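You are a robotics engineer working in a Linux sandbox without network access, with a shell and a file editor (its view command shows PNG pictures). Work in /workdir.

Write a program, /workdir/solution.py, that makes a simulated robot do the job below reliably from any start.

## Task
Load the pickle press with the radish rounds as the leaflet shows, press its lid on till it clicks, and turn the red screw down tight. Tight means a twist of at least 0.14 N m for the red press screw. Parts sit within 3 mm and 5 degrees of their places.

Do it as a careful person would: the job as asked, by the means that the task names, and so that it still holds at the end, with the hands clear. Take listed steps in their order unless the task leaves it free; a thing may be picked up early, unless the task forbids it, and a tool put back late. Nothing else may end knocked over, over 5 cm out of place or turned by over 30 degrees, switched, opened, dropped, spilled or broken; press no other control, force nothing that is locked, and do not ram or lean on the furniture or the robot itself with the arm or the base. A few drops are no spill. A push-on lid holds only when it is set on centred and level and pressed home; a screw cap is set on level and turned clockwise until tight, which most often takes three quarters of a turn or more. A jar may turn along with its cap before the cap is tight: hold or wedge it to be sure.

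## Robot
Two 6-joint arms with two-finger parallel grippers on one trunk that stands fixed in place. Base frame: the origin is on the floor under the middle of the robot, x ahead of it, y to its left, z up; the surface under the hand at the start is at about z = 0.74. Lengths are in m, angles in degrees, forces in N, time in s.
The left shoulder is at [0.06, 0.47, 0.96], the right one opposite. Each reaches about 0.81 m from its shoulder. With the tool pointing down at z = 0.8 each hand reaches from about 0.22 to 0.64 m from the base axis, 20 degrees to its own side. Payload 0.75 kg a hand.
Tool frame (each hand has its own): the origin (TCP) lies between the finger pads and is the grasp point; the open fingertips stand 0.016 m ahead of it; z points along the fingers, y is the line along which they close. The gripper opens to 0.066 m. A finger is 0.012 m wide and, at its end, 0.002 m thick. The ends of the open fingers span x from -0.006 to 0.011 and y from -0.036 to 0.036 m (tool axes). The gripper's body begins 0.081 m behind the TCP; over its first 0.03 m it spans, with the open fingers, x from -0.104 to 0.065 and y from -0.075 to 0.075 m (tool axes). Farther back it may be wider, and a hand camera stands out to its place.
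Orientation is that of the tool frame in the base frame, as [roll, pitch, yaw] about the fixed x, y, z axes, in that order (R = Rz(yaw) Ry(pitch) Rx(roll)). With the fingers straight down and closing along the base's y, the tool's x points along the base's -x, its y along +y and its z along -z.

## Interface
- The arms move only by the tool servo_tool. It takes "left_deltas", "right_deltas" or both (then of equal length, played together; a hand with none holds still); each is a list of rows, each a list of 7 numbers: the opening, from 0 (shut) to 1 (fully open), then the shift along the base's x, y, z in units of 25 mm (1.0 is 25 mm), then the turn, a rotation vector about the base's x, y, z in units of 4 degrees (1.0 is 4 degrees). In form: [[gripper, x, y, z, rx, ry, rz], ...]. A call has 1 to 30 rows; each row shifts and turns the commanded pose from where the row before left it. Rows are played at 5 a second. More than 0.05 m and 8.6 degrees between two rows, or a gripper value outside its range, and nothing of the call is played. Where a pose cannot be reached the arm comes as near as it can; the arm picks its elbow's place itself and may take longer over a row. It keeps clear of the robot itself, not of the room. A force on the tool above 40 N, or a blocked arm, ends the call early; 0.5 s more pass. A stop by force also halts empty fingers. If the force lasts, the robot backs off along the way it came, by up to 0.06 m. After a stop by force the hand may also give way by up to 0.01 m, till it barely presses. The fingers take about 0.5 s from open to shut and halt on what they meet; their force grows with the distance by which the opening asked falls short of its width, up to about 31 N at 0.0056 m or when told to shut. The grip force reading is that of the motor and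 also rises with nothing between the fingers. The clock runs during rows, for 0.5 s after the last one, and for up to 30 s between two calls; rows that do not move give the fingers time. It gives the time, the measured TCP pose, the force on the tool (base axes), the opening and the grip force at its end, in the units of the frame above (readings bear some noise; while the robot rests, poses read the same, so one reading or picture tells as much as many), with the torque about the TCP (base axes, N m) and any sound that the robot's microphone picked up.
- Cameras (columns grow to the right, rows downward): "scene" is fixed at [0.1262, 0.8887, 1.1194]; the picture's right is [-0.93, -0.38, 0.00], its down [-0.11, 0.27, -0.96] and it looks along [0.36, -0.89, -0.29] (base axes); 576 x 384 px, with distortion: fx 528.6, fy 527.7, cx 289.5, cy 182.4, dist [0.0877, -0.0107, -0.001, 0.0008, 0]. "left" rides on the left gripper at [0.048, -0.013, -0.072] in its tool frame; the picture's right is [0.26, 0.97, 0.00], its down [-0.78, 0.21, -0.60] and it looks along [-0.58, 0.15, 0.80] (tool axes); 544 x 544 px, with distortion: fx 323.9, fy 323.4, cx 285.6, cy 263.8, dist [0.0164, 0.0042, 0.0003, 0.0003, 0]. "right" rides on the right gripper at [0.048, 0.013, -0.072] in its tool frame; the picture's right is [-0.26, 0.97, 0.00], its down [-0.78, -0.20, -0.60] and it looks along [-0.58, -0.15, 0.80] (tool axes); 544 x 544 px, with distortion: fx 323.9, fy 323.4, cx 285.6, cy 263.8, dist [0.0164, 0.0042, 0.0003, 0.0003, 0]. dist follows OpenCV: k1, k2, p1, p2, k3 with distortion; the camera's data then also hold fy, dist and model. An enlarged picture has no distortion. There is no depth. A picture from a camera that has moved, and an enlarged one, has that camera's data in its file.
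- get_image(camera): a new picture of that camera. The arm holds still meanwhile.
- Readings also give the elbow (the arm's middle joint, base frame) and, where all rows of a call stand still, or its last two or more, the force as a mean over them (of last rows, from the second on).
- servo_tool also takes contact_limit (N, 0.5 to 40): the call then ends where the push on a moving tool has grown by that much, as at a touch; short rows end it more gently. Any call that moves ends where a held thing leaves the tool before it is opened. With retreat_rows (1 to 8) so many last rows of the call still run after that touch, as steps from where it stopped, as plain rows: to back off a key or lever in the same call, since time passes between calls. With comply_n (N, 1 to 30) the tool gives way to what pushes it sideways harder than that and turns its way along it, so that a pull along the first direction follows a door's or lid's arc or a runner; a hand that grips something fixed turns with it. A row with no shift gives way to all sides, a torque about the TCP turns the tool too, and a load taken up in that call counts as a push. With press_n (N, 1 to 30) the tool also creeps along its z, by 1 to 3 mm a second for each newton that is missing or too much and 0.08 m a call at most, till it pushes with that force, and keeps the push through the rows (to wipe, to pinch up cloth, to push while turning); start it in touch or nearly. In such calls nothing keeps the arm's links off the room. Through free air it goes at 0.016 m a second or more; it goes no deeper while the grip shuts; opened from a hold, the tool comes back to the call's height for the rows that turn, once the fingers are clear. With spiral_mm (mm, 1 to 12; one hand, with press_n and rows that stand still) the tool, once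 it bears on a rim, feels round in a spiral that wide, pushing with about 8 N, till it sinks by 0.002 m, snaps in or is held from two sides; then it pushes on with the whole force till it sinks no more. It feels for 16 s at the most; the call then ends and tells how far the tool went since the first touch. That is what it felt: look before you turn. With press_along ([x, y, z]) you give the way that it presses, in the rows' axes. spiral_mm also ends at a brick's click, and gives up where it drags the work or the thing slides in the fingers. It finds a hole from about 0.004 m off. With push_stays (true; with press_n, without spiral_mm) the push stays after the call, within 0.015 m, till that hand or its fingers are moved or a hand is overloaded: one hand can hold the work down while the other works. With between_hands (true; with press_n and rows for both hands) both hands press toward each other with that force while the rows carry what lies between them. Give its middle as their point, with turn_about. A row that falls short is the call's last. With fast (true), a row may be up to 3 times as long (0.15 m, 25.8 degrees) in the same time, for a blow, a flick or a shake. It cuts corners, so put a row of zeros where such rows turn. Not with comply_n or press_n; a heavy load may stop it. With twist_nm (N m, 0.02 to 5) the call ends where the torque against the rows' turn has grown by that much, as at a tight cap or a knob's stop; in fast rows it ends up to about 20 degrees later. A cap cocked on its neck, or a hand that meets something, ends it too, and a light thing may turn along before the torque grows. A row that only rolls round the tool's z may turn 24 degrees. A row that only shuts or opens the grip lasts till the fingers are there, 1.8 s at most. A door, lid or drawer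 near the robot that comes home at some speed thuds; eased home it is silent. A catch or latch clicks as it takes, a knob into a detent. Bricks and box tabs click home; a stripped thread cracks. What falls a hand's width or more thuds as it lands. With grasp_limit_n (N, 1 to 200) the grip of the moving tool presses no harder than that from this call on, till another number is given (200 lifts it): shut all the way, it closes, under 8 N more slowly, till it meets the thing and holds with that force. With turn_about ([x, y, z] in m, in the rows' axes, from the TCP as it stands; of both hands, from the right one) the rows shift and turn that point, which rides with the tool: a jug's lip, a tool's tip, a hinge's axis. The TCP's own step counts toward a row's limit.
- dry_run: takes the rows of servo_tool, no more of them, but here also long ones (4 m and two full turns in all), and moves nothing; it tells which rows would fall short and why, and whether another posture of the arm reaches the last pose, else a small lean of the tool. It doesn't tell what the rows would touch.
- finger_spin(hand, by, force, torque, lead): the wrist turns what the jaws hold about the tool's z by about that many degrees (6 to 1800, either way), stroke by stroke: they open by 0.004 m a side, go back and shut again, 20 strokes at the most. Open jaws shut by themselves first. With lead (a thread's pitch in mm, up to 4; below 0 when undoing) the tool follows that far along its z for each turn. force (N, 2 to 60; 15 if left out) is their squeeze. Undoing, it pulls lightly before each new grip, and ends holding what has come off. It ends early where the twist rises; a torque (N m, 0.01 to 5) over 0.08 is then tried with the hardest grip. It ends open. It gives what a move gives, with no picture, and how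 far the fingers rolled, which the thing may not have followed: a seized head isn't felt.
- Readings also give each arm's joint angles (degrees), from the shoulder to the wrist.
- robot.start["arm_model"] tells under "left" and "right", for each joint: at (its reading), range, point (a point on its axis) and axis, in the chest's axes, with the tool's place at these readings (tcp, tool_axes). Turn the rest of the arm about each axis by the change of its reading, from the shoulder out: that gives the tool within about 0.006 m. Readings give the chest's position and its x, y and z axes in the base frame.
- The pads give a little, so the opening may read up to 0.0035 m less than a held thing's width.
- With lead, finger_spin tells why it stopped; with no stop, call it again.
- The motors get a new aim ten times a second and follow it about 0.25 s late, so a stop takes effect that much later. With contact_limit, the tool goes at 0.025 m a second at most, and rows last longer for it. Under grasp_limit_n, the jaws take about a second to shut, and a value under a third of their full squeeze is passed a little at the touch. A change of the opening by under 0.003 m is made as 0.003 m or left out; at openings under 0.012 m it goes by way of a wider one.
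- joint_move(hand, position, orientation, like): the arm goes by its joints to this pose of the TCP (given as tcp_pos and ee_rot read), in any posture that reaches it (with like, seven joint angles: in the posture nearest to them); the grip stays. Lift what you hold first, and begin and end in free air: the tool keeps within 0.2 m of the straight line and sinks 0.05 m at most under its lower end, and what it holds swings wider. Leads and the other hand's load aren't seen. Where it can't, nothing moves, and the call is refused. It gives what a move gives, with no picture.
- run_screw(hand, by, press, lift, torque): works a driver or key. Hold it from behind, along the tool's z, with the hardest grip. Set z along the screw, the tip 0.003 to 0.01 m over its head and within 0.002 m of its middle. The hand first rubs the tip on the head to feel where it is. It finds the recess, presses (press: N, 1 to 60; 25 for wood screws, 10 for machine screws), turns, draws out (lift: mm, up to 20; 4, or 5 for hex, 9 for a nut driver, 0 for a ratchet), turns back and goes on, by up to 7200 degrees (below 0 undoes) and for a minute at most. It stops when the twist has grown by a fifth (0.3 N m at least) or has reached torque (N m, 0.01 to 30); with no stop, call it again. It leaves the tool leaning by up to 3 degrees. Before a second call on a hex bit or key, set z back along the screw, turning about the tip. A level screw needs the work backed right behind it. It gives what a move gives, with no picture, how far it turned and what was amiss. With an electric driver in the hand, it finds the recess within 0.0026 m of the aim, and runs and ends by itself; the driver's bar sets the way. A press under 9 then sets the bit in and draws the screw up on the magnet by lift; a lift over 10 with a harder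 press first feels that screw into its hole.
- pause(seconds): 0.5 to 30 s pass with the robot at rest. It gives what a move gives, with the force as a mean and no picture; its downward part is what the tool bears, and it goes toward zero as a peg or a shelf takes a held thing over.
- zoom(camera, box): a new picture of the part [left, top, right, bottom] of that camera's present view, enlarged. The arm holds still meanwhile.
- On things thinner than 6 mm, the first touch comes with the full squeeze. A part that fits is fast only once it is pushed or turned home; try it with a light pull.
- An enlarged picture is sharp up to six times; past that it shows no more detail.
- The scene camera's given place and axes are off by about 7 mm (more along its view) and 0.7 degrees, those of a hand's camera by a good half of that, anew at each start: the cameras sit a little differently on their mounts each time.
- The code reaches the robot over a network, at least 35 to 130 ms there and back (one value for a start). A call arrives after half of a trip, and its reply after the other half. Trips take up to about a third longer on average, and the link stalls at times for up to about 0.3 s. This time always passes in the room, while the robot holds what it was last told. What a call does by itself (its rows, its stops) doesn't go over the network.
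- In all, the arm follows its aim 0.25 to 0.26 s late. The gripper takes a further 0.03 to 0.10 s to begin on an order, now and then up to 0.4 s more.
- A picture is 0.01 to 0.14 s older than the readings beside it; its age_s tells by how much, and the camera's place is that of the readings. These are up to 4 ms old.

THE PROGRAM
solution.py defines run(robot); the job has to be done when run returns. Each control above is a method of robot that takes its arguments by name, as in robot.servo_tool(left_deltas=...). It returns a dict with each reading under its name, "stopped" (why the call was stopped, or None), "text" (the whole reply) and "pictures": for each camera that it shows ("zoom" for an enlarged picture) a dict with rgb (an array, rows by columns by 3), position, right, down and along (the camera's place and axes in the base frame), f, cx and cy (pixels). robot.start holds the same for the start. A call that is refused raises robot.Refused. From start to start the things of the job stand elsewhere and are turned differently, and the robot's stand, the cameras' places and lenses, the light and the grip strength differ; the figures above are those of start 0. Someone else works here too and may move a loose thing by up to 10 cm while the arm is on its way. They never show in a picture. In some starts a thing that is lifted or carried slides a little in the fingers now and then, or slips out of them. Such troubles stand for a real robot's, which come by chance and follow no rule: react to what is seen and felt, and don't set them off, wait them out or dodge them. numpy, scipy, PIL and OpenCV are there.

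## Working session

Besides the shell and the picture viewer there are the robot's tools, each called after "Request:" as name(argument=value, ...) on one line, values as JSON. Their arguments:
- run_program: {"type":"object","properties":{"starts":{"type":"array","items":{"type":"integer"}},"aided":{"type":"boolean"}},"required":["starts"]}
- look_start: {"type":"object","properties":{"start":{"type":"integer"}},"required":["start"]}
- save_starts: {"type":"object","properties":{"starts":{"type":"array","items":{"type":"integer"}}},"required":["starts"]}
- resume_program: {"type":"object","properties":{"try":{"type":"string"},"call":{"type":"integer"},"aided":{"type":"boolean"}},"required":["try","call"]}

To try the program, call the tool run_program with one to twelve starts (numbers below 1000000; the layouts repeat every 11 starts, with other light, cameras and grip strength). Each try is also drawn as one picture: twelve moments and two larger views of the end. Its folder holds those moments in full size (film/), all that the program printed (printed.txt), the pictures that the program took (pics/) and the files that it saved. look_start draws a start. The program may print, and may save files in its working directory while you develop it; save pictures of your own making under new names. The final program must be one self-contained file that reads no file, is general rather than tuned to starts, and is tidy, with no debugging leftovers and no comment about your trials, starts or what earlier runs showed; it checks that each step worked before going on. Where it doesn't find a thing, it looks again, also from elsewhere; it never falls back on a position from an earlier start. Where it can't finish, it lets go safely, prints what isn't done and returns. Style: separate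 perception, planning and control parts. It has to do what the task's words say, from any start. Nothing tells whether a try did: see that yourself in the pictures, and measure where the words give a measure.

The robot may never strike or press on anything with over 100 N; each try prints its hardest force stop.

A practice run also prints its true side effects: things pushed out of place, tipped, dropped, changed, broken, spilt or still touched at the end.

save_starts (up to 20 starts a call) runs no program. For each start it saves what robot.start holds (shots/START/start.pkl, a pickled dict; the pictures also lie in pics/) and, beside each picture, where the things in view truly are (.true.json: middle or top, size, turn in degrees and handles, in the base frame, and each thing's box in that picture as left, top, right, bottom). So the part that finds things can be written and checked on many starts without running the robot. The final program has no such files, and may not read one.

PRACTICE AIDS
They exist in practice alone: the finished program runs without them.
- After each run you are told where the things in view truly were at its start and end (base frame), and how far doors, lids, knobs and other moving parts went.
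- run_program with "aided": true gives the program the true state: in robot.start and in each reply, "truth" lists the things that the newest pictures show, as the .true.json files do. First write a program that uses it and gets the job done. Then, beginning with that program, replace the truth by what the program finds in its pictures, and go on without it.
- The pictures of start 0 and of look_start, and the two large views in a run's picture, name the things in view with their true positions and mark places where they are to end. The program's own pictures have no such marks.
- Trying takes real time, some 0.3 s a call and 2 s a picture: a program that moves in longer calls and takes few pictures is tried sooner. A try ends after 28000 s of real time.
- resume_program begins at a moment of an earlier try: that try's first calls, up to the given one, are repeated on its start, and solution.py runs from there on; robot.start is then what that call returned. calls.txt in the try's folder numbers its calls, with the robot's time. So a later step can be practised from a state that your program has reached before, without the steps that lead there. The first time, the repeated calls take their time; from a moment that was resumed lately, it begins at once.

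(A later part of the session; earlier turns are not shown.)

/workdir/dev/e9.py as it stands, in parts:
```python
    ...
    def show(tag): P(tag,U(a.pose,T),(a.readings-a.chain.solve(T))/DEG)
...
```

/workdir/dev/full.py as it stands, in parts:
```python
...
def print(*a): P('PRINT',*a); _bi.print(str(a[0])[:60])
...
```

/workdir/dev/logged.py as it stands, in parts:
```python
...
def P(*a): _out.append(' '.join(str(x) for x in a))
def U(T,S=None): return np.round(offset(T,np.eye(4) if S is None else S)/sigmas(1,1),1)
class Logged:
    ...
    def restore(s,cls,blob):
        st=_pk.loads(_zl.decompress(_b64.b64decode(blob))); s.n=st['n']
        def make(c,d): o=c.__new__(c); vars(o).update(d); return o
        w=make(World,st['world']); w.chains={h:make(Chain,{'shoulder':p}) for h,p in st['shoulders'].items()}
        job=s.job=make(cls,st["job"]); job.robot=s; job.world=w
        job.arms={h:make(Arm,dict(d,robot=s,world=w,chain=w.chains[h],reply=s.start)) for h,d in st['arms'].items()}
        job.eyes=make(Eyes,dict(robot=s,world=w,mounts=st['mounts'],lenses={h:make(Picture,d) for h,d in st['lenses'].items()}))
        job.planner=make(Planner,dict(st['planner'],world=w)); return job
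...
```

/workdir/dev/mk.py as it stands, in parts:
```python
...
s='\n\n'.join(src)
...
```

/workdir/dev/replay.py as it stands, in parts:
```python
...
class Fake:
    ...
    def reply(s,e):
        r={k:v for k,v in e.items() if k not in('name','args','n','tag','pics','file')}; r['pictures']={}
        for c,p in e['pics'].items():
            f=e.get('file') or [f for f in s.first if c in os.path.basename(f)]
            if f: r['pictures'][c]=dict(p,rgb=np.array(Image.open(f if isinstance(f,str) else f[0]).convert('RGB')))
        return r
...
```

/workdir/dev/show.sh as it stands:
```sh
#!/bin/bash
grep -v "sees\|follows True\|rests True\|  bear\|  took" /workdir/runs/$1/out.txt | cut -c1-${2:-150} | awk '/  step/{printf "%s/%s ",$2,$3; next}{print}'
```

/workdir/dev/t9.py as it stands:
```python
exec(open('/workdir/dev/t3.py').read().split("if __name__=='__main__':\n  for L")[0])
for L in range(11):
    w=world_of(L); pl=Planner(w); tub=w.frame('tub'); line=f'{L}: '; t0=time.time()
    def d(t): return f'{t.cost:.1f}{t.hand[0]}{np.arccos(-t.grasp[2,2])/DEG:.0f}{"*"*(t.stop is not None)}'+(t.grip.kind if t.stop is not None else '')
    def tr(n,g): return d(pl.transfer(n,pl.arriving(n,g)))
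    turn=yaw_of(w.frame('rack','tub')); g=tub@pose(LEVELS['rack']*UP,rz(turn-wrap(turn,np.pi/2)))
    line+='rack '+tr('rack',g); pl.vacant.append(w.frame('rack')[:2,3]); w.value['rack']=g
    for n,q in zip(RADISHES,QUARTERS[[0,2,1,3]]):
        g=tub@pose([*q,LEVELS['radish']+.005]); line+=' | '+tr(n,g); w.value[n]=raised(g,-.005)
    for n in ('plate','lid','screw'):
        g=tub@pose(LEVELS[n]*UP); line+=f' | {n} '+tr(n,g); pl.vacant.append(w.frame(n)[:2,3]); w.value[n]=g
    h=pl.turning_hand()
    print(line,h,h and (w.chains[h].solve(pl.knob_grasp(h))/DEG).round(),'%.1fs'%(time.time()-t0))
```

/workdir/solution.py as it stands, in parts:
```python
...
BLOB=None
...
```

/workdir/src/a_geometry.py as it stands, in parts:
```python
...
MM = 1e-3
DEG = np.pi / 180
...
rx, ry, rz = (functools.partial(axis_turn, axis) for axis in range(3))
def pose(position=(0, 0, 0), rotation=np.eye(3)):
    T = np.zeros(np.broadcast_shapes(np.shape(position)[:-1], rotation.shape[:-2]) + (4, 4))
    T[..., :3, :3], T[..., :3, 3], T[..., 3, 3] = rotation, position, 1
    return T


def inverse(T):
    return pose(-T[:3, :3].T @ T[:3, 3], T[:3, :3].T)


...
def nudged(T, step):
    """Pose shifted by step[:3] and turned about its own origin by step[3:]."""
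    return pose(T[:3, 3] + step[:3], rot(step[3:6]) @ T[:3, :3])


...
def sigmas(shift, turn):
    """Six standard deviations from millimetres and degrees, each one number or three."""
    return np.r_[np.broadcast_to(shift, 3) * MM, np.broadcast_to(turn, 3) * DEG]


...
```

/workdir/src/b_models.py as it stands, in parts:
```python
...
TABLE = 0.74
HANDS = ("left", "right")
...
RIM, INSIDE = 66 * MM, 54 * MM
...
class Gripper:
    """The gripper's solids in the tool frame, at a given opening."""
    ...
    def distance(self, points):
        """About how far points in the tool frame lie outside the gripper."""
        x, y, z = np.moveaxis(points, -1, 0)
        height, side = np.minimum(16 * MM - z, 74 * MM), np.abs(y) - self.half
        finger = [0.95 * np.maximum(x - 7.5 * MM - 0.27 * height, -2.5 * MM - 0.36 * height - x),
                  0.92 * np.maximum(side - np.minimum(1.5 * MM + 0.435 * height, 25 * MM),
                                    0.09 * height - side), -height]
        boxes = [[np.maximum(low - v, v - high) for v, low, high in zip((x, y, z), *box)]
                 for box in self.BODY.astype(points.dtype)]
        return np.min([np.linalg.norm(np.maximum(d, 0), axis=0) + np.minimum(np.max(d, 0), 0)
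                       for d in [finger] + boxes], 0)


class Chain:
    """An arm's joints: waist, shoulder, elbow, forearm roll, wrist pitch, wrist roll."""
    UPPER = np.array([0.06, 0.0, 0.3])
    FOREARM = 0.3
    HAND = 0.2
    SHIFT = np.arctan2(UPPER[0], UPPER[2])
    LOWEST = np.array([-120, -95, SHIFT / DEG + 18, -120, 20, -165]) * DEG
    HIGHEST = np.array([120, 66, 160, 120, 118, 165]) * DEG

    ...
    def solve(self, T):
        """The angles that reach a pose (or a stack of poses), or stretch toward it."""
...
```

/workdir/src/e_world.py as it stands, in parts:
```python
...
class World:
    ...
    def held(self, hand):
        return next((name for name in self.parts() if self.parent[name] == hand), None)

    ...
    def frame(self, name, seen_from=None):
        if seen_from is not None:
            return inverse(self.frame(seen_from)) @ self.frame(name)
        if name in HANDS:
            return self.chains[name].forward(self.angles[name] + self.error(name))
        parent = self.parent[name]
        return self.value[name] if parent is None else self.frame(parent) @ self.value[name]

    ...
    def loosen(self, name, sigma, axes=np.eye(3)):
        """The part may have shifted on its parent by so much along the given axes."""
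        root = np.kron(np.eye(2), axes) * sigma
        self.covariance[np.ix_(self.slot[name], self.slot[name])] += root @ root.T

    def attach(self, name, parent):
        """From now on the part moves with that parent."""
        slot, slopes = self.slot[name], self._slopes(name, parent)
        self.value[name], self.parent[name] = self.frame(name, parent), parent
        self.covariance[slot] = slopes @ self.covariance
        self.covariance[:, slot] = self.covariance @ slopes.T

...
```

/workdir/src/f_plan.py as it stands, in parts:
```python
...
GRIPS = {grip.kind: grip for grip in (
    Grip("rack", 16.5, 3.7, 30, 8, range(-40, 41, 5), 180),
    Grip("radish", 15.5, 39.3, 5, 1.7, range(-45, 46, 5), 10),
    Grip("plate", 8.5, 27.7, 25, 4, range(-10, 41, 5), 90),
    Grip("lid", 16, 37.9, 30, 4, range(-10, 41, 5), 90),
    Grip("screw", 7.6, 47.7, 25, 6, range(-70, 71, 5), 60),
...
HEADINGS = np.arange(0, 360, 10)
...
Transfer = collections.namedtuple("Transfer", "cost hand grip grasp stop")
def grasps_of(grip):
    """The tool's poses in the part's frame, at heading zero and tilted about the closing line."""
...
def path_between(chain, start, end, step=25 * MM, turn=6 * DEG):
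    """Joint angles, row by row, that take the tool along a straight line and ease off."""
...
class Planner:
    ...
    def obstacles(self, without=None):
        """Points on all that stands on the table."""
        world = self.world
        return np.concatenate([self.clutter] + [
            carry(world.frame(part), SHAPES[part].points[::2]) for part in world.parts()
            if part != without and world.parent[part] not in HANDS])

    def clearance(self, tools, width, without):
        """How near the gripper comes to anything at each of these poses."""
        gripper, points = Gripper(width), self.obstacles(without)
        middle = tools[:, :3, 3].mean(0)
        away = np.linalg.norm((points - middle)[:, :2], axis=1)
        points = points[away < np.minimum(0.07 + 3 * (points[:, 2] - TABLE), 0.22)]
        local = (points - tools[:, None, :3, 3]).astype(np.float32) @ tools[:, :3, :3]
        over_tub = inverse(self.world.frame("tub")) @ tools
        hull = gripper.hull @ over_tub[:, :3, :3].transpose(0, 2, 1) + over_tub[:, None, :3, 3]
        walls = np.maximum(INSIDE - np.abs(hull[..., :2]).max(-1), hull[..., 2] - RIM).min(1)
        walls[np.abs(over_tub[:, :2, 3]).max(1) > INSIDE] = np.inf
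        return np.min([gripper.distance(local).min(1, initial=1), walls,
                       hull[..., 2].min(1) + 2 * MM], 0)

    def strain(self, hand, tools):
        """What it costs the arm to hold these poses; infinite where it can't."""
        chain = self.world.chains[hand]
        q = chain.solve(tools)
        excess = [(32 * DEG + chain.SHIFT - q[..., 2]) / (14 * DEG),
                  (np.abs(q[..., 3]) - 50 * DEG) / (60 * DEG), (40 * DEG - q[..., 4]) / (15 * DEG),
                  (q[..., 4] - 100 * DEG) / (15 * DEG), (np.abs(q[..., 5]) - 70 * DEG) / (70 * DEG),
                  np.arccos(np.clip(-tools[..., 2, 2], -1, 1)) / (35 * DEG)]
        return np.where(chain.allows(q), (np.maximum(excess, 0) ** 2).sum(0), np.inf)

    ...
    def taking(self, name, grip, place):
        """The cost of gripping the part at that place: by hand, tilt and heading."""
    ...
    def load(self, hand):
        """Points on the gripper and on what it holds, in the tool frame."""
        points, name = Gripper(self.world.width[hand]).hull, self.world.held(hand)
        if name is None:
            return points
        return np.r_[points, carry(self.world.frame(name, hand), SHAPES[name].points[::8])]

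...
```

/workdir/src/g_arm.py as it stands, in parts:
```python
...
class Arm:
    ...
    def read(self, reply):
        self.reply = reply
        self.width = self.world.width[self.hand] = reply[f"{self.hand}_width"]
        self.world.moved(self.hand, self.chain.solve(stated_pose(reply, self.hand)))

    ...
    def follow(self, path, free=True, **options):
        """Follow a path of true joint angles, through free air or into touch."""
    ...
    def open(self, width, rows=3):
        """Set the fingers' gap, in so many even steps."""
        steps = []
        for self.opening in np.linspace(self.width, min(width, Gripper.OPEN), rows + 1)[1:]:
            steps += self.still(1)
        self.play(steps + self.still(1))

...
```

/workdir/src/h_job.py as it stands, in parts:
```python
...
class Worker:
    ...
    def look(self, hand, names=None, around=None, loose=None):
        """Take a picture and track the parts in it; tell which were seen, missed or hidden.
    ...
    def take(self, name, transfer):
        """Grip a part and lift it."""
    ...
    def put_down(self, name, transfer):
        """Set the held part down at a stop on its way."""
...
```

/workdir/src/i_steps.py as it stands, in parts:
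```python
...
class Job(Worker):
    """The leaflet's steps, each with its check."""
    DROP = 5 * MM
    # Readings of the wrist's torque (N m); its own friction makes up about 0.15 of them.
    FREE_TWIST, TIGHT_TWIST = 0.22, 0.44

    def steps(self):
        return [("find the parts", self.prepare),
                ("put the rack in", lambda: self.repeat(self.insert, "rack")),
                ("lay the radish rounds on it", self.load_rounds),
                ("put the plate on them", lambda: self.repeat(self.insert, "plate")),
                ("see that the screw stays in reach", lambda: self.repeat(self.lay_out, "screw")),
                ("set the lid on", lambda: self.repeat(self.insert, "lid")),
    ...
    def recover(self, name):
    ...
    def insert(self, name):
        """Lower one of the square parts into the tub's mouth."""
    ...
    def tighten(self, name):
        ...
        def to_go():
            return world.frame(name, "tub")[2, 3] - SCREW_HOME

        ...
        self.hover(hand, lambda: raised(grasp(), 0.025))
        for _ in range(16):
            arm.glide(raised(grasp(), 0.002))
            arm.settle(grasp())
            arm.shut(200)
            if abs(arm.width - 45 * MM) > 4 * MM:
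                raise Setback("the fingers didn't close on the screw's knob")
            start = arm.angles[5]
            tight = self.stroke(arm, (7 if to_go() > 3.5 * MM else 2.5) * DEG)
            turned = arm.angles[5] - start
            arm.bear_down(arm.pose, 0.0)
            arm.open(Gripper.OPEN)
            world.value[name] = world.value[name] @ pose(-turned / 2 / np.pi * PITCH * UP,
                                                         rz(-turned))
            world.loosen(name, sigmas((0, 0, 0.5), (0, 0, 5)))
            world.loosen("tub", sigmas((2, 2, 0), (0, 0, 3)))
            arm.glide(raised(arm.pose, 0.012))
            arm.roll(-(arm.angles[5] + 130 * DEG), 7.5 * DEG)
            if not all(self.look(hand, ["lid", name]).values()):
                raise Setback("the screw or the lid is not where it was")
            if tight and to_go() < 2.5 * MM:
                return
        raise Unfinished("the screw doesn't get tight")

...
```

```bash
cd /workdir; ls -la runs/030_start119 runs/030_start120 | cut -c24-; tail -3 runs/030_start119/calls.txt | cut -c1-200; cat runs/030_start119/printed.txt;  tail -3 runs/030_start120/calls.txt| cut -c1-200; for s in 110 111 112 113 114 115 116 117 118 119 120; do stat -c '%y %n' runs/030_start$s/film.png | cut -c12-19,36-; done; grep -h "^RAD" runs/030*/out.txt
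```

```text
nt    4096 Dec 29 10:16 .
nt    4096 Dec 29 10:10 ..
nt    3903 Jan  1  1970 calls.txt
nt    4096 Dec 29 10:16 film
nt 1493142 Jan  1  1970 film.png
nt    4096 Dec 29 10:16 pics
nt       0 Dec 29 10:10 printed.txt
nt  100619 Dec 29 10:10 solution.py



nt    4096 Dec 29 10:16 .
nt    4096 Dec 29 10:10 ..
nt    3952 Jan  1  1970 calls.txt
nt    4096 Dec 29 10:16 film
nt 1477126 Jan  1  1970 film.png
nt    4096 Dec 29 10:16 pics
nt      47 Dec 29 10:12 printed.txt
nt  100619 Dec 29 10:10 solution.py
178 346.0 s servo_tool
179 346.0 s get_image
180 346.4 s get_image
180 374.2 s servo_tool
181 374.3 s get_image
182 374.7 s get_image
00:00:00 runs/030_start110/film.png
00:00:00 runs/030_start111/film.png
00:00:00 runs/030_start112/film.png
00:00:00 runs/030_start113/film.png
00:00:00 runs/030_start114/film.png
00:00:00 runs/030_start115/film.png
00:00:00 runs/030_start116/film.png
00:00:00 runs/030_start117/film.png
00:00:00 runs/030_start118/film.png
00:00:00 runs/030_start119/film.png
00:00:00 runs/030_start120/film.png
RAD left 19.3 -0.3 0.1 6.4 1.0 -0.1 -2.4 -0.5 1.0 1.2 True
RAD left 16.2 1.7 -31.7 6.1 2.2 0.3 1.1 -0.9 -1.0 1.3 True
RAD left 16.0 0.4 -15.8 5.5 3.2 -0.0 0.7 1.0 1.0 1.3 True
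RAD left 15.9 0.2 -21.1 5.6 2.4 -0.3 1.0 -0.6 -1.0 1.4 True
RAD right 16.2 -1.4 -24.6 6.1 3.3 0.5 1.1 0.3 -1.0 1.4 True
RAD right 18.8 -1.2 -4.0 3.2 4.2 1.6 0.9 2.3 -1.0 1.3 True
RAD right 19.2 1.4 0.2 4.6 2.4 -0.5 0.4 0.0 1.0 1.4 True
RAD right 19.1 0.0 -15.1 4.5 3.7 0.3 -0.1 -0.7 1.0 1.4 True
RAD left 16.0 -1.3 -28.5 4.1 3.2 0.2 1.7 2.8 -1.0 1.4 True
RAD right 15.7 1.2 -14.5 5.7 3.1 0.1 0.9 -1.2 1.0 1.3 True
RAD left 18.9 0.2 -5.6 4.7 2.9 0.2 0.8 0.1 -1.0 1.3 True
RAD right 16.0 1.0 -19.8 5.5 2.0 0.4 -0.2 -0.4 -1.0 1.3 True
RAD right 16.0 1.2 -25.8 5.6 3.2 -0.4 -0.6 -1.4 -1.0 0.7 True
RAD right 15.7 -0.3 -9.0 4.8 3.2 -0.4 0.1 -1.2 1.0 0.7 True
RAD right 18.9 -0.2 -4.6 3.8 3.6 -0.1 0.4 -1.5 -1.0 0.7 True
RAD right 19.2 0.3 0.7 4.2 1.4 -0.3 -2.0 -1.0 1.0 0.6 True
RAD right 18.9 2.3 -21.6 4.5 2.0 -1.1 -0.6 -2.2 -1.0 0.4 True
RAD right 19.2 2.3 -10.1 4.1 2.5 -0.2 -0.3 -0.7 1.0 0.4 True
RAD right 18.9 -0.5 -4.5 4.1 3.2 0.7 -2.3 -0.3 -1.0 0.2 True
RAD right 19.0 0.2 1.0 4.4 3.1 -0.3 -0.3 -1.8 1.0 0.4 True
RAD right 13.0 0.2 -29.9 4.5 2.6 0.7 2.1 0.5 -1.0 1.6 True
RAD right 18.7 -0.4 -3.9 5.5 3.1 0.7 1.1 0.3 -1.0 1.3 True
RAD right 19.1 -0.2 -9.3 5.7 2.9 0.5 1.9 0.1 1.0 1.3 True
RAD right 13.1 0.3 24.6 4.4 2.3 -0.2 0.2 -0.3 1.0 1.3 True
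RAD right 15.9 -0.3 -24.7 4.7 3.0 -0.0 1.1 0.1 -1.0 1.0 True
RAD right 19.0 -0.3 -4.3 4.2 3.1 0.6 0.2 1.6 -1.0 1.1 True
RAD right 18.7 -0.9 0.9 4.3 3.0 0.2 0.7 0.8 1.0 1.3 True
RAD right 19.0 0.9 -1.1 3.7 3.6 0.4 0.7 1.0 1.0 1.3 True
RAD left 19.1 -1.1 -20.3 4.3 3.3 -0.7 0.5 -1.5 -1.0 1.6 True
RAD right 12.9 -0.2 -29.7 4.4 3.3 -0.4 1.3 -1.0 -1.0 1.5 True
RAD left 18.6 1.4 14.3 4.7 3.3 0.0 0.1 -0.5 1.0 1.6 True
RAD right 15.8 0.9 -15.1 4.6 3.5 0.4 2.3 0.3 1.0 1.6 True
```

```bash
cd /workdir && free -m; cat /sys/fs/cgroup/memory.max /sys/fs/cgroup/memory.events /sys/fs/cgroup/memory.peak 2>/dev/null; dmesg 2>/dev/null | tail -3; export OMP_NUM_THREADS=1; /usr/bin/time -v python3 dev/t9.py 2>&1 | grep -i "maximum res\|elapsed" || python3 -c "
import resource,runpy,sys,io,contextlib
with contextlib.redirect_stdout(io.StringIO()): runpy.run_path('dev/t9.py',run_name='x')
print(resource.getrusage(0).ru_maxrss/1024,'MB')"
```

```text
               total        used        free      shared  buff/cache   available
Mem:            3984         351        3540          13         315        3633
Swap:              0           0           0
2075.26953125 MB
```

```bash
cd /workdir && dev/show.sh 030_start111 130 | tail -16;  echo; dev/show.sh 030_start115 130 | tail -22; echo; dev/show.sh 030_start117 130| tail -12
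```

```text
MARK insert rack call 17
[17] TAKE rack 0.0 right rack head 0 vert 5 
[48]   inspect {'rack': True} [array([ 0.4,  0.9,  4. , -0.1, -0.1, 90.1])]
MARK lay_round radish 2 call 48
[48] TAKE radish 2 3.3 right radish head 100 vert 12 
  [57] servo_tool {'stopped': 'stopped in row 30 (right hand): the held thing left the tool; the commanded pose is now the measure
PRINT the right arm was stopped: stopped in row 30 (right hand): the held thing left the tool; the commanded pose is now the measu
[57] LET_GO
[57] PUT_DOWN radish 2
PRINT the radish 2 slipped out of the fingers; trying again
[59] LET_GO
[61] RELOCATE radish 2
[66] SURVEY
PRINT Stopped: can't find the radish 2. Not done: lay the radish rounds on it; put the plate on them; see that the screw stays in 
[100] LET_GO
END 102

  [157] servo_tool {'stopped': 'stopped in row 8 (right hand): the held thing left the tool; the commanded pose is now the measure
PRINT the radish 2 slipped out of the fingers; trying again
[157] LET_GO
[159] RELOCATE radish 2
[161] TAKE radish 2 3.0 right radish head 50 vert 24 
[181]   inspect {'radish 2': True} [array([-26. ,  28.2,  10.5,   0.1,  -0.6,   0. ])]
RAD right 19.0 0.2 1.0 4.4 3.1 -0.3 -0.3 -1.8 1.0 0.4 True
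[181]   misplaced 2.0
MARK insert plate call 181
[181] TAKE plate 0.2 right plate head 80 vert 10 
[209]   inspect {'plate': True} [array([  0.8,   0.9,  31.2,   0.1,   0.1, -89.8])]
MARK lay_out screw call 209
MARK insert lid call 209
[209] TAKE lid 1.2 left lid head 30 vert 25 
[230]   rests False [ 0.2 -1.3  3.7  0.4  0.9 -0. ]
[249]   inspect {'lid': True} [array([  0.2,  -0.7,  60. ,   0.2,  -0.4, -90. ])]
MARK press_lid lid call 249
  [257] servo_tool {'heard': 'snap'}
MARK stand_screw screw call 259
PRINT Stopped: no hand can bring the screw to its place. Not done: stand the screw in the lid; turn the screw tight.
[259] LET_GO
END 263

[154] TAKE lid 2.1 right lid head 30 vert 35 
[183]   inspect {'lid': True} [array([ 0.7, -0.2, 59.8,  0.1, -0.4, 90.2])]
MARK press_lid lid call 183
  [190] servo_tool {'heard': 'snap'}
MARK stand_screw screw call 192
[192] TAKE screw 5.5 right faces head 20 vert 25 stop
PRINT the screw is not where it was; trying again
[194] LET_GO
[196] RELOCATE screw
PRINT Stopped: no hand can bring the screw to its place. Not done: stand the screw in the lid; turn the screw tight.
[198] LET_GO
END 200
```

```bash
cd /workdir && python3 - <<'EOF'
import pickle,numpy as np,re,glob
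for run in ['027_start3','030_start111','030_start112','030_start115','030_start118']:
    L=pickle.load(open(f'runs/{run}/log.pkl','rb'))
    out=open(f'runs/{run}/out.txt').read()
    ns=sorted({int(m) for m in re.findall(r'\[(\d+)\] servo_tool.*left the tool',out)}|{int(m) for m in re.findall(r'slipped out.*\n\[(\d+)\]',out)})
    print(run,ns)
    for n in ns[:1] if run!='030_start118' else [ns[0],ns[-1]]:
        for e in L[n-5:n+2]:
            a=e['args']; h='left' if 'left_deltas' in a else 'right' if 'right_deltas' in a else None
            if h: print('  ',e['n'],e['time'],len(a[h+'_deltas']),a.get('grasp_limit_n',''),e[h+'_tcp_pos'],e[h+'_ee_rot'],e[h+'_width'],e[h+'_grip_force'],(e['stopped'] or '')[:18],e.get('heard') or '')
EOF
grep -h "took" runs/030*/out.txt | awk '$3>0.0365' | cut -c1-70 | head -50
```

```text
027_start3 [212, 214]
   207 464.8 5  [0.6072, 0.2014, 0.7724] [179.7, 14.2, 110.3] 0.0528 0.1  
   208 466.2 4  [0.608, 0.2021, 0.7734] [179.2, 14.2, 110.3] 0.0528 0.0  
   209 467.6 4  [0.6079, 0.2023, 0.7728] [179.2, 14.2, 110.2] 0.0528 0.1  
   210 469.1 4  [0.6068, 0.2023, 0.7704] [179.6, 14.1, 110.4] 0.0528 0.0  
   211 471.3 3 5 [0.6062, 0.2029, 0.7694] [179.6, 13.9, 110.3] 0.0385 4.0  
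   212 473.4 12  [0.609, 0.202, 0.8038] [178.8, 14.5, 110.3] 0.0224 0.1 stopped in row 7 ( 
   213 480.1 30  [0.2956, 0.0351, 0.7904] [-179.3, 14.9, 163.6] 0.0 13.5  
030_start111 [57, 59]
   53 119.3 5  [0.3761, -0.1664, 0.7809] [177.5, 12.4, -77.0] 0.0528 0.1  
   54 121.5 3 5 [0.3767, -0.1665, 0.7808] [177.7, 12.4, -76.9] 0.0381 3.3  
   55 124.5 12  [0.3778, -0.166, 0.82] [178.0, 12.3, -76.8] 0.0381 3.5  
   57 131.6 30  [0.4179, -0.0731, 0.8636] [-160.2, 8.6, 177.3] 0.0222 0.1 stopped in row 30  
   58 138.2 30  [0.2931, -0.0435, 0.7926] [178.8, 12.8, -73.8] 0.0 17.5  
030_start112 [129, 130]
   125 270.5 13  [0.2905, -0.1613, 0.7877] [177.2, -1.7, 177.6] 0.0541 0.0  
   127 272.3 5  [0.2896, -0.1614, 0.7804] [177.0, -1.8, 177.7] 0.0541 0.1  
   128 274.9 3 5 [0.2892, -0.1612, 0.7806] [177.0, -1.9, 177.3] 0.0382 7.4  
   129 277.1 12  [0.2883, -0.1614, 0.8044] [177.0, -2.1, 177.3] 0.0247 0.1 stopped in row 6 ( 
   130 280.8 15  [0.2913, -0.0515, 0.7962] [177.7, -1.6, -176.8] 0.0 25.3  
030_start115 [157]
   153 313.3 5  [0.3871, -0.182, 0.7807] [-178.3, -0.8, -176.8] 0.0528 0.2  
   154 315.7 3 5 [0.3877, -0.1823, 0.7811] [-178.2, -0.7, -176.4] 0.0378 6.6  
   155 318.7 12  [0.3888, -0.1815, 0.8197] [-178.3, -0.6, -176.5] 0.0378 6.6  
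   157 321.4 13  [0.4153, -0.0812, 0.8594] [168.7, 1.0, -177.5] 0.0185 0.0 stopped in row 8 ( 
   158 323.1 4  [0.415, -0.0811, 0.8594] [168.7, 0.9, -177.5] 0.0245 0.1  
030_start118 [124, 125, 138]
   120 278.3 6  [0.4607, -0.0908, 0.7831] [-178.7, 13.8, -75.8] 0.0533 0.0  
   121 279.7 4  [0.4587, -0.0916, 0.7809] [-179.0, 13.8, -75.5] 0.0533 0.0  
   122 281.1 4  [0.4592, -0.0915, 0.7811] [-178.9, 13.8, -75.6] 0.0533 0.1  
   123 283.3 3 5 [0.4593, -0.0914, 0.7814] [-178.9, 13.8, -75.6] 0.0381 3.2  
   124 286.6 12  [0.4607, -0.0909, 0.8232] [-178.5, 13.8, -75.5] 0.0215 0.1 stopped in row 12  
   125 291.0 19  [0.2923, 0.0441, 0.7947] [-179.1, 14.5, -75.7] 0.0 25.9  
   134 323.9 12  [0.4595, -0.0906, 0.7892] [-178.5, 13.4, -75.2] 0.0533 0.0  
   136 325.8 6  [0.4595, -0.0929, 0.7813] [-178.6, 13.4, -75.1] 0.0533 0.0  
   137 328.0 3 5 [0.4594, -0.0925, 0.7816] [-178.6, 13.5, -75.2] 0.0381 3.7  
   138 330.8 12  [0.4607, -0.0916, 0.8165] [-178.2, 13.6, -75.2] 0.0144 0.1 stopped in row 7 ( 
   139 332.7 4  [0.4607, -0.0918, 0.8164] [-178.2, 13.4, -75.1] 0.0215 0.0  
[60]   took 0.0382 [ 1.6  1.3  0.9 -0.1 -0.2  1.4]
[77]   took 0.0378 [ 0.4 -0.1  1.9 -0.2 -0.6 -1.9]
[133]   took 0.0382 [-0.2  0.1  0.9 -1.  -0.9  0.7]
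[160]   took 0.0382 [ 0.2 -0.6  1.5 -1.  -0.1 -0.5]
[181]   took 0.0378 [ 0.3 -0.7  2.4 -1.3 -0.1  2.9]
[227]   took 0.0371 [-0.3  0.  -1.4  0.2  0.4  0.1]
[282]   took 0.0468 [-0.1 -0.  -0.3 -0.2 -0.1 -0.4]
[56]   took 0.0381 [-0.1  0.8  1.  -0.  -0.1 -3.4]
[56]   took 0.0382 [-0.5  2.2  1.1 -0.  -0.7  0.4]
[79]   took 0.0382 [-0.  -0.9  0.4 -0.2 -0.1 -1.5]
[143]   took 0.0377 [ 1.   0.3  0.7 -0.2 -0.4 -0. ]
[169]   took 0.0382 [-0.2 -0.6 -0.4  0.5 -0.2 -2.1]
[258]   took 0.0468 [ 0.  -1.1  0.2  0.3 -0.3 -0.1]
[52]   took 0.0378 [-0.4  1.4 -0.9  0.3  0.4  0.9]
[109]   took 0.0381 [ 0.   0.  -0.2 -0.2 -0.   1.6]
[138]   took 0.0381 [ 0.2 -0.3  1.5  0.2 -0.7  0.6]
[161]   took 0.0381 [ 0.3  1.5  0.9 -0.2 -0.5  1.4]
[218]   took 0.0367 [ 0.1 -0.9  0.1  0.  -0.4  0.1]
[276]   took 0.0465 [-0.1  1.8 -0.4 -0.1  0.  -0.1]
[64]   took 0.0378 [ 0.6  1.7  1.6  0.4 -0.6  1.8]
[86]   took 0.0379 [-0.1  1.7  0.8 -0.1 -0.1 -3.2]
[110]   took 0.0379 [-0.1  1.1  0.2  0.3 -0.  -0.5]
[139]   took 0.0382 [-0.3  0.   0.4 -0.5 -0.3  1.4]
[211]   took 0.0371 [ 0.4 -0.5  1.1 -0.  -0.1 -0.3]
[256]   took 0.0466 [ 0.2 -1.3  0.6  0.5  0.  -0.1]
[51]   took 0.0378 [ 2.4 -0.   3.3 -0.  -1.1 -0.8]
[84]   took 0.038 [ 0.2  0.4 -0.6 -0.1 -0.8 -1.8]
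[103]   took 0.0384 [ 0.8 -2.1  0.2  0.   0.1 -1.3]
[156]   took 0.0378 [-0.9  0.3  1.2 -1.2 -0.6 -0.4]
[169]   took 0.0381 [ 0.3  0.6  1.1 -0.  -0.6  0.8]
[219]   took 0.0369 [ 0.2  0.1  0.1  0.  -0.1 -0.3]
[55]   took 0.038 [ 0.1  0.2 -1.2 -0.1 -0.8 -0.2]
[100]   took 0.0383 [ 0.4  0.4  0.5 -0.2  0.1 -2.3]
[132]   took 0.038 [ 0.5  0.4 -1.7 -1.1 -0.9 -2.7]
[153]   took 0.038 [-0.3  0.3 -0.9  0.2 -1.   0.5]
[205]   took 0.037 [-0.7 -0.7  0.8  0.2 -0.1 -0. ]
[254]   took 0.0469 [-0.2  1.  -0.5 -0.2  0.   0.2]
[50]   took 0.0381 [ 0.2  0.3  2.  -0.2 -0.8 -0.7]
[71]   took 0.0379 [-0.1 -0.4 -0.3  0.  -0.3 -1.3]
[93]   took 0.0379 [-0.   0.1 -0.3 -0.5 -0.8 -1.2]
[115]   took 0.0384 [ 0.9  0.2  1.3 -0.6 -1.7 -1.5]
[164]   took 0.0369 [-2.4 -0.5 -1.6  0.1 -0.4  0.4]
[52]   took 0.0377 [ 0.4 -0.2 -1.1 -0.8 -0.2 -0.9]
[73]   took 0.0381 [-0.   1.4  0.9 -0.3 -0.1  1.2]
[102]   took 0.0385 [-1.2  0.1 -0.9 -0.2  0.4 -1.8]
[150]   took 0.0377 [-0.2  0.6 -0.7  0.5  0.2  1.2]
[262]   took 0.0466 [-0.2  0.7  0.4  0.6 -0.3  0.3]
```

```bash
cd /workdir && for s in 110 112 113 114 115 116 117 118; do echo -n "$s: "; grep "misplaced\|MARK lay_round" runs/030_start$s/out.txt | awk '/MARK/{printf "| "; next}{printf "%s ",$3}'; echo; done; echo; dev/show.sh 030_start110 110 | sed -n '/MARK tighten/,$p' | grep -v "stroke False\|roll 2" | cut -c1-400; grep -B3 -A1 "PRINT the screw or" runs/030_start110/out.txt | cut -c1-120; for s in 112 113 114 116 118; do dev/show.sh 030_start$s 60 | grep -B3 "stroke True" | cut -c1-300 | tail -2; done
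```

```text
110: | 2.9 2.1 | 2.1 | 1.6 | 1.4 
112: | 1.6 | 3.1 2.2 | 1.0 | 1.2 
113: | 3.5 1.9 | 2.1 | 1.4 | 0.9 
114: | 1.7 | 1.5 | 1.9 | 2.4 0.6 
115: | 2.3 | 0.9 | 2.4 1.9 | 2.0 
116: | 2.7 1.6 | 1.6 | 2.3 | 0.8 
117: | 1.6 | 2.0 | 1.7 | 1.4 
118: | 2.1 | 2.4 | 1.1 | 3.0 1.4 

MARK tighten screw call 300
-144.2/0.13 -142.7/0.14 -141.0/0.15 -139.4/0.11   [449] servo_tool {'stopped': 'stopped in row 17 (left hand): the torque grew by the amount asked; the comman
-26.3/0.36 -25.5/0.41 -25.4/0.59 [453]   stroke True -25 0.59
PRINT the screw or the lid is not where it was; trying again
[458] LET_GO
-139.7/0.49 [468]   stroke True -140 0.49
PRINT The press is loaded, its lid has clicked and the screw is tight.
[473] LET_GO
END 477
[453]   stroke True -25 0.59
    [458] left sees lid: True 86/96 s=7 [ 0.8  2.7  2.6 -0.1 -3.3  4.3]
    [458] left sees screw: False 11/93 s=17 [-0.5  0.4 -1.  -0.3 -8.3 10.9]
PRINT the screw or the lid is not where it was; trying again
[458] LET_GO
[445]   roll 295 -31 stopped in row 16 (right hand): the tor
-31.3/0.35 -30.9/0.54 [448]   stroke True -31 0.54
[419]   roll 294 -60 stopped in row 4 (left hand): the torqu
-59.9/0.35 -59.6/0.45 [422]   stroke True -60 0.45
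[435]   roll 294 -25 stopped in row 18 (right hand): the tor
-24.9/0.37 -24.4/0.49 [438]   stroke True -24 0.49
[411]   roll 296 -39 stopped in row 12 (right hand): the tor
-38.4/0.41 -38.2/0.67 [414]   stroke True -38 0.67
[442]   roll 295 -72 stopped in row 30 (left hand): the torq
-71.6/0.33 -71.2/0.64 [445]   stroke True -71 0.64
```

```bash
cd /workdir && for s in 110 113 116; do grep " roll \| bear 22" runs/030_start$s/out.txt | sed 's/stopped in row.*measured one/STOP/' | awk '/bear/{printf "%s ", substr($0,index($0,"None")+5); next}{print substr($0,index($0,"roll"))}' | cut -c1-150; echo; done
```

```text
[3.4, -2.1, 21.6] [ 0.6 -0.2 -0.7] roll 286 155 None 0.16 [-2.5, 2.4, 19.2] z 107.6 tub [439.8  90.5   0.5]
[-5.0, 6.4, 21.9] [ 0.2  0.2 -0.4] roll 295 155 None 0.15 [1.0, -2.8, 20.0] z 106.2 tub [438.7  91.3   0.4]
[-5.5, 5.1, 21.1] [ 0.3  0.2 -0.4] roll 295 155 None 0.13 [-3.7, 2.7, 20.9] z 104.7 tub [439.   91.3   0.2]
[0.0, 1.5, 23.6] [ 0.7 -0.2 -0.5] roll 294 155 None 0.14 [0.1, 0.6, 23.0] z 103.2 tub [438.6  91.6   0.1]
[-2.0, 3.2, 21.9] [ 0.1 -0.1 -0.4] roll 294 155 None 0.14 [-2.3, 3.3, 21.4] z 101.6 tub [437.2  91.4  -0.2]
[-3.5, 4.4, 20.2] [ 0.3  0.2 -0.5] roll 294 155 None 0.12 [1.7, -0.4, 20.7] z 100.2 tub [436.7  91.   -0.1]
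[-4.2, 5.0, 20.9] [ 0.3  0.1 -0.4] roll 294 155 None 0.12 [-2.3, 1.2, 20.0] z 98.7 tub [436.2  91.1  -0.2]
[2.1, -1.0, 24.5] [ 0.2 -0.1 -0.6] roll 294 -26 STOP -0.29 [5.1, -4.3, 2.4] z 97.1 tub [432.3  91.1  -0.1]
[-0.8, 2.3, 23.5] [ 0.3  0.2 -0.5] [-2.4, 2.4, 21.7] [ 0.4  0.1 -0.4] 

[-5.6, 7.3, 19.8] [ 0.4  0.3 -0.5] roll 289 155 None 0.15 [3.0, -4.1, 20.8] z 107.6 tub [443.9  43.4   1.6]
[0.6, -0.2, 21.2] [ 0.4  0.3 -0.2] roll 295 155 None 0.18 [-4.1, 3.4, 20.0] z 106.3 tub [444.4  44.2   1.5]
[2.9, -4.3, 22.0] [ 0.4  0.2 -0.3] roll 294 155 None 0.17 [-7.5, 6.5, 18.3] z 104.9 tub [444.3  44.4   1.3]
[3.0, -2.6, 23.6] [ 0.4  0.2 -0.3] roll 295 155 None 0.13 [-2.8, 3.1, 21.1] z 103.4 tub [444.8  44.7   1.2]
[-8.6, 8.5, 21.5] [ 0.4  0.2 -0.2] roll 295 155 None 0.15 [-6.9, 6.6, 19.7] z 101.9 tub [445.7  45.    1.1]
[-4.8, 2.2, 20.6] [ 0.3  0.8 -0.3] roll 295 155 None 0.14 [1.9, -4.2, 21.5] z 100.4 tub [445.9  45.9   1.1]
[-7.2, 8.1, 19.9] [ 0.6  0.3 -0.5] roll 294 155 None 0.2 [5.7, -7.5, 22.8] z 98.9 tub [446.2  47.6   1. ]
[-3.4, 3.6, 24.4] [ 0.3  0.3 -0.3] roll 294 -60 STOP -0.25 [-5.5, 7.0, 0.5] z 97.4 tub [446.   48.9   0.6]
[-7.2, 9.6, 22.5] [ 0.6  0.1 -0.4] 

[5.4, 5.2, 23.0] [ 0.3  0.1 -0.6] roll 245 155 None 0.19 [4.6, 5.5, 22.4] z 107.7 tub [432.2 -52.7  -0.8]
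[4.8, 5.0, 22.8] [ 0.3  0.1 -0.7] roll 295 155 None 0.22 [0.4, 1.3, 19.4] z 106.3 tub [432.8 -51.2  -1.1]
[7.6, 8.3, 20.7] [ 0.3 -0.1 -0.4] roll 294 155 None 0.18 [3.4, 3.7, 19.2] z 104.9 tub [432.5 -50.4  -1.3]
[1.7, 0.7, 22.6] [ 0.9  0.9 -0.7] roll 295 155 None 0.17 [5.8, 6.0, 22.0] z 103.4 tub [430.2 -52.   -1.5]
[-0.7, 0.9, 22.2] [ 0.4  0.2 -1.1] roll 294 155 None 0.11 [4.0, 3.1, 19.3] z 101.8 tub [430.8 -50.2  -1.6]
[-3.2, -3.4, 20.2] [ 0.7  0.1 -0.7] roll 294 155 None 0.14 [-4.0, -4.8, 18.6] z 100.3 tub [430.2 -49.9  -1.7]
[-1.8, -2.1, 21.5] [ 0.4 -0.1 -0.6] roll 295 155 None 0.17 [4.2, 5.1, 20.2] z 98.8 tub [428.9 -50.5  -1.8]
[-6.6, -7.8, 20.7] [-0.1  0.1 -0.9] roll 296 -39 STOP -0.02 [2.4, 3.2, 2.6] z 97.3 tub [428.5 -51.2  -2. ]
[-0.2, 0.3, 24.9] [ 0.3  0.4 -0.7] 
```

```bash
cd /workdir && export OMP_NUM_THREADS=1
cat > dev/ed.py <<'EOF'
def sub(p,a,b):
    p='/workdir/'+p; s=open(p).read(); assert s.count(a)==1,(p,a[:60],s.count(a)); open(p,'w').write(s.replace(a,b))
def cut(p,a,b,new):
    p='/workdir/'+p; s=open(p).read(); i=s.index(a); j=s.index(b,i) if b else len(s); open(p,'w').write(s[:i]+new+s[j:])
EOF
python3 - <<'EOF'
import sys; sys.path.insert(0,'dev')
from ed import *
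cut('src/f_plan.py','    def clearance(','    def strain(','''    def clearance(self, tools, width, without):
        """How near the gripper comes to anything at each of these poses."""
        gripper, points = Gripper(width), self.obstacles(without)
        over_tub = inverse(self.world.frame("tub")) @ tools
        hull = gripper.hull @ over_tub[:, :3, :3].transpose(0, 2, 1) + over_tub[:, None, :3, 3]
        walls = np.maximum(INSIDE - np.abs(hull[..., :2]).max(-1), hull[..., 2] - RIM).min(1)
        walls[np.abs(over_tub[:, :2, 3]).max(1) > INSIDE] = np.inf
        room = np.minimum(walls, hull[..., 2].min(1) + 2 * MM)
        away = np.linalg.norm((points - tools[:, :3, 3].mean(0))[:, :2], axis=1)
        points = points[away < np.minimum(0.07 + 3 * (points[:, 2] - TABLE), 0.22)]
        open_ones = np.flatnonzero(room > 0)
        for few in np.array_split(open_ones, 1 + len(open_ones) // 20):
            local = (points - tools[few, None, :3, 3]) @ tools[few, :3, :3]
            room[few] = np.minimum(room[few], gripper.distance(local).min(1, initial=1))
        return room

''')
cut('src/b_models.py','        x, y, z = np.moveaxis(points, -1, 0)\n        height','class Chain','''        x, y, z = np.ascontiguousarray(np.moveaxis(points, -1, 0), np.float32)
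        height, side = np.minimum(16 * MM - z, 74 * MM), np.abs(y) - np.float32(self.half)
        finger = [0.95 * np.maximum(x - 7.5 * MM - 0.27 * height, -2.5 * MM - 0.36 * height - x),
                  0.92 * np.maximum(side - np.minimum(1.5 * MM + 0.435 * height, 25 * MM),
                                    0.09 * height - side), -height]
        boxes = [[np.maximum(low - v, v - high) for v, low, high in zip((x, y, z), *box)]
                 for box in self.BODY.astype(np.float32)]
        return np.sqrt(np.min([sum(np.maximum(gap, 0) ** 2 for gap in gaps)
                               for gaps in [finger] + boxes], 0))


''')
p='src/i_steps.py'
sub(p,"FREE_TWIST, TIGHT_TWIST = 0.22, 0.44","FREE_TWIST, TIGHT_TWIST = 0.3, 0.46")
sub(p,"to_go() > 3.5 * MM else 2.5","to_go() > 2.7 * MM else 2.5")
sub(p,'self.look(hand, ["lid", name]).values()','self.look(hand, ["lid", name], loose=name).values()')
EOF
python3 -c "
import resource,runpy,sys,io,contextlib
runpy.run_path('dev/t9.py',run_name='x')
print(resource.getrusage(0).ru_maxrss/1024,'MB')" | cut -c1-175
cat > tmp/x.py <<'EOF'
def experiment(R):
    job=R.restore(Job,BLOB); w=job.world
    name=NAME; g0=GRIPS['radish']
    for k in range(24):
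        force,height=[(5,15.5),(15,15.5),(5,9),(15,9)][k%4]
        g=g0._replace(force=force,height=height,tilts=range(0,11,5))
        c=job.planner.taking(name,g,w.frame(name)); h,t,hd=np.unravel_index(c.argmin(),c.shape)
        stop=pose([*job.planner.vacant[0],TABLE])
        tr=Transfer(0,HANDS[h],g,pose(rotation=rz(HEADINGS[hd]*DEG))@grasps_of(g)[t],stop); arm=job.arms[tr.hand]
        try:
            job.take(name,tr); a=w.frame(name,tr.hand); f=arm.reply[tr.hand+'_grip_force']; T=arm.pose
            arm.follow(path_between(arm.chain,arm.angles,arm.chain.solve(nudged(T,[0,.0,.06,0,0,.8])))+path_between(arm.chain,arm.chain.solve(nudged(T,[0,.0,.06,0,0,.8])),arm.angles))
            w.loosen(name,sigmas(1,2)); job.look(tr.hand,[name])
            P('RES',force,height,f,arm.width,'took',U(a,inverse(tr.grasp))[:3],'slid',U(w.frame(name,tr.hand),a))
            job.put_down(name,tr)
        except Setback as e:
            P('RES',force,height,str(e)[:90])
            if w.held(tr.hand): w.attach(name,None)
            try: job.recover(name)
            except Unfinished as e: P('RES',e); break
EOF
grep "MARK lay_round" runs/030_start118/out.txt;  (cat dev/full.py tmp/x.py; echo "NAME='radish 2'") > tmp/e.py; python3 dev/mk.py tmp/e.py runs/030_start118 'lay_round radish 2'
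```

```text
0: rack 0.0l0 | 2.9l15 | 7.9l30*radish | 3.2l20 | 6.2r25*radish | plate 0.0l0 | lid 0.0l0 | screw 5.2l95*faces left [ -45.   45.   60.    0.   76. -105.] 1.3s
1: rack 0.0r0 | 3.5l30 | 2.6r0 | 2.8r5 | 3.5r15 | plate 0.4r15 | lid 0.9l20 | screw 5.5r80*faces right [  48.   53.   43.    0.   83. -128.] 1.2s
2: rack 0.0r5 | 3.3l25 | 2.6r0 | 2.8r5 | 3.4r10 | plate 0.2r10 | lid 1.0l20 | screw 3.4r50 right [  47.   55.   40.    0.   85. -139.] 0.9s
3: rack 0.0l0 | 2.9l15 | 3.0r10 | 3.5r25 | 3.3l10 | plate 0.1l0 | lid 0.0l5 | screw 6.1l80*faces left [ -48.   54.   41.   -0.   85. -110.] 1.0s
4: rack 0.0r0 | 3.3l25 | 2.6r0 | 2.8r5 | 6.6r20*radish | plate 0.7r20 | lid 1.0l25 | screw 3.4r50 right [  47.   52.   45.    0.   83. -133.] 0.9s
5: rack 0.0r0 | 3.5r20 | 2.6r0 | 3.3r20 | 3.3r10 | plate 0.1r5 | lid 1.1l25 | screw infl70 right [  47.   52.   45.    0.   83. -133.] 0.9s
6: rack 0.0r0 | 3.5r20 | 2.6r0 | 7.5r35*radish | 3.5r15 | plate 0.4r15 | lid 0.8l20 | screw 4.6r80*faces right [  48.   51.   47.    0.   82. -131.] 1.3s
7: rack 0.0r0 | 2.7r5 | 2.8r0 | 3.5r25 | 2.7r0 | plate 0.1r5 | lid 1.7r30 | screw 5.1r50 right [  41.   51.   48.    0.   81. -103.] 0.9s
8: rack 0.0l5 | 2.7l5 | 3.2r10 | 3.6l25 | 5.5r15*radish | plate 0.1l5 | lid 0.1l5 | screw 3.5l55 left [ -46.   56.   38.   -0.   86. -106.] 0.9s
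9: rack 0.0l0 | 2.7l5 | 2.6l0 | 3.2l20 | 5.1l30 | plate 0.1l5 | lid 0.0l0 | screw 6.5l105*faces left [ -39.   37.   74.    0.   69. -159.] 1.5s
10: rack 0.0l0 | 2.7l5 | 2.7l0 | 3.8l25 | 5.8r20*radish | plate 0.0l5 | lid 0.0l0 | screw 5.0l95*faces left [ -44.   44.   60.    0.   76. -104.] 1.3s
107.2265625 MB
MARK lay_round radish 1 call 44
MARK lay_round radish 4 call 64
MARK lay_round radish 3 call 88
MARK lay_round radish 2 call 114
resume at call 114
```

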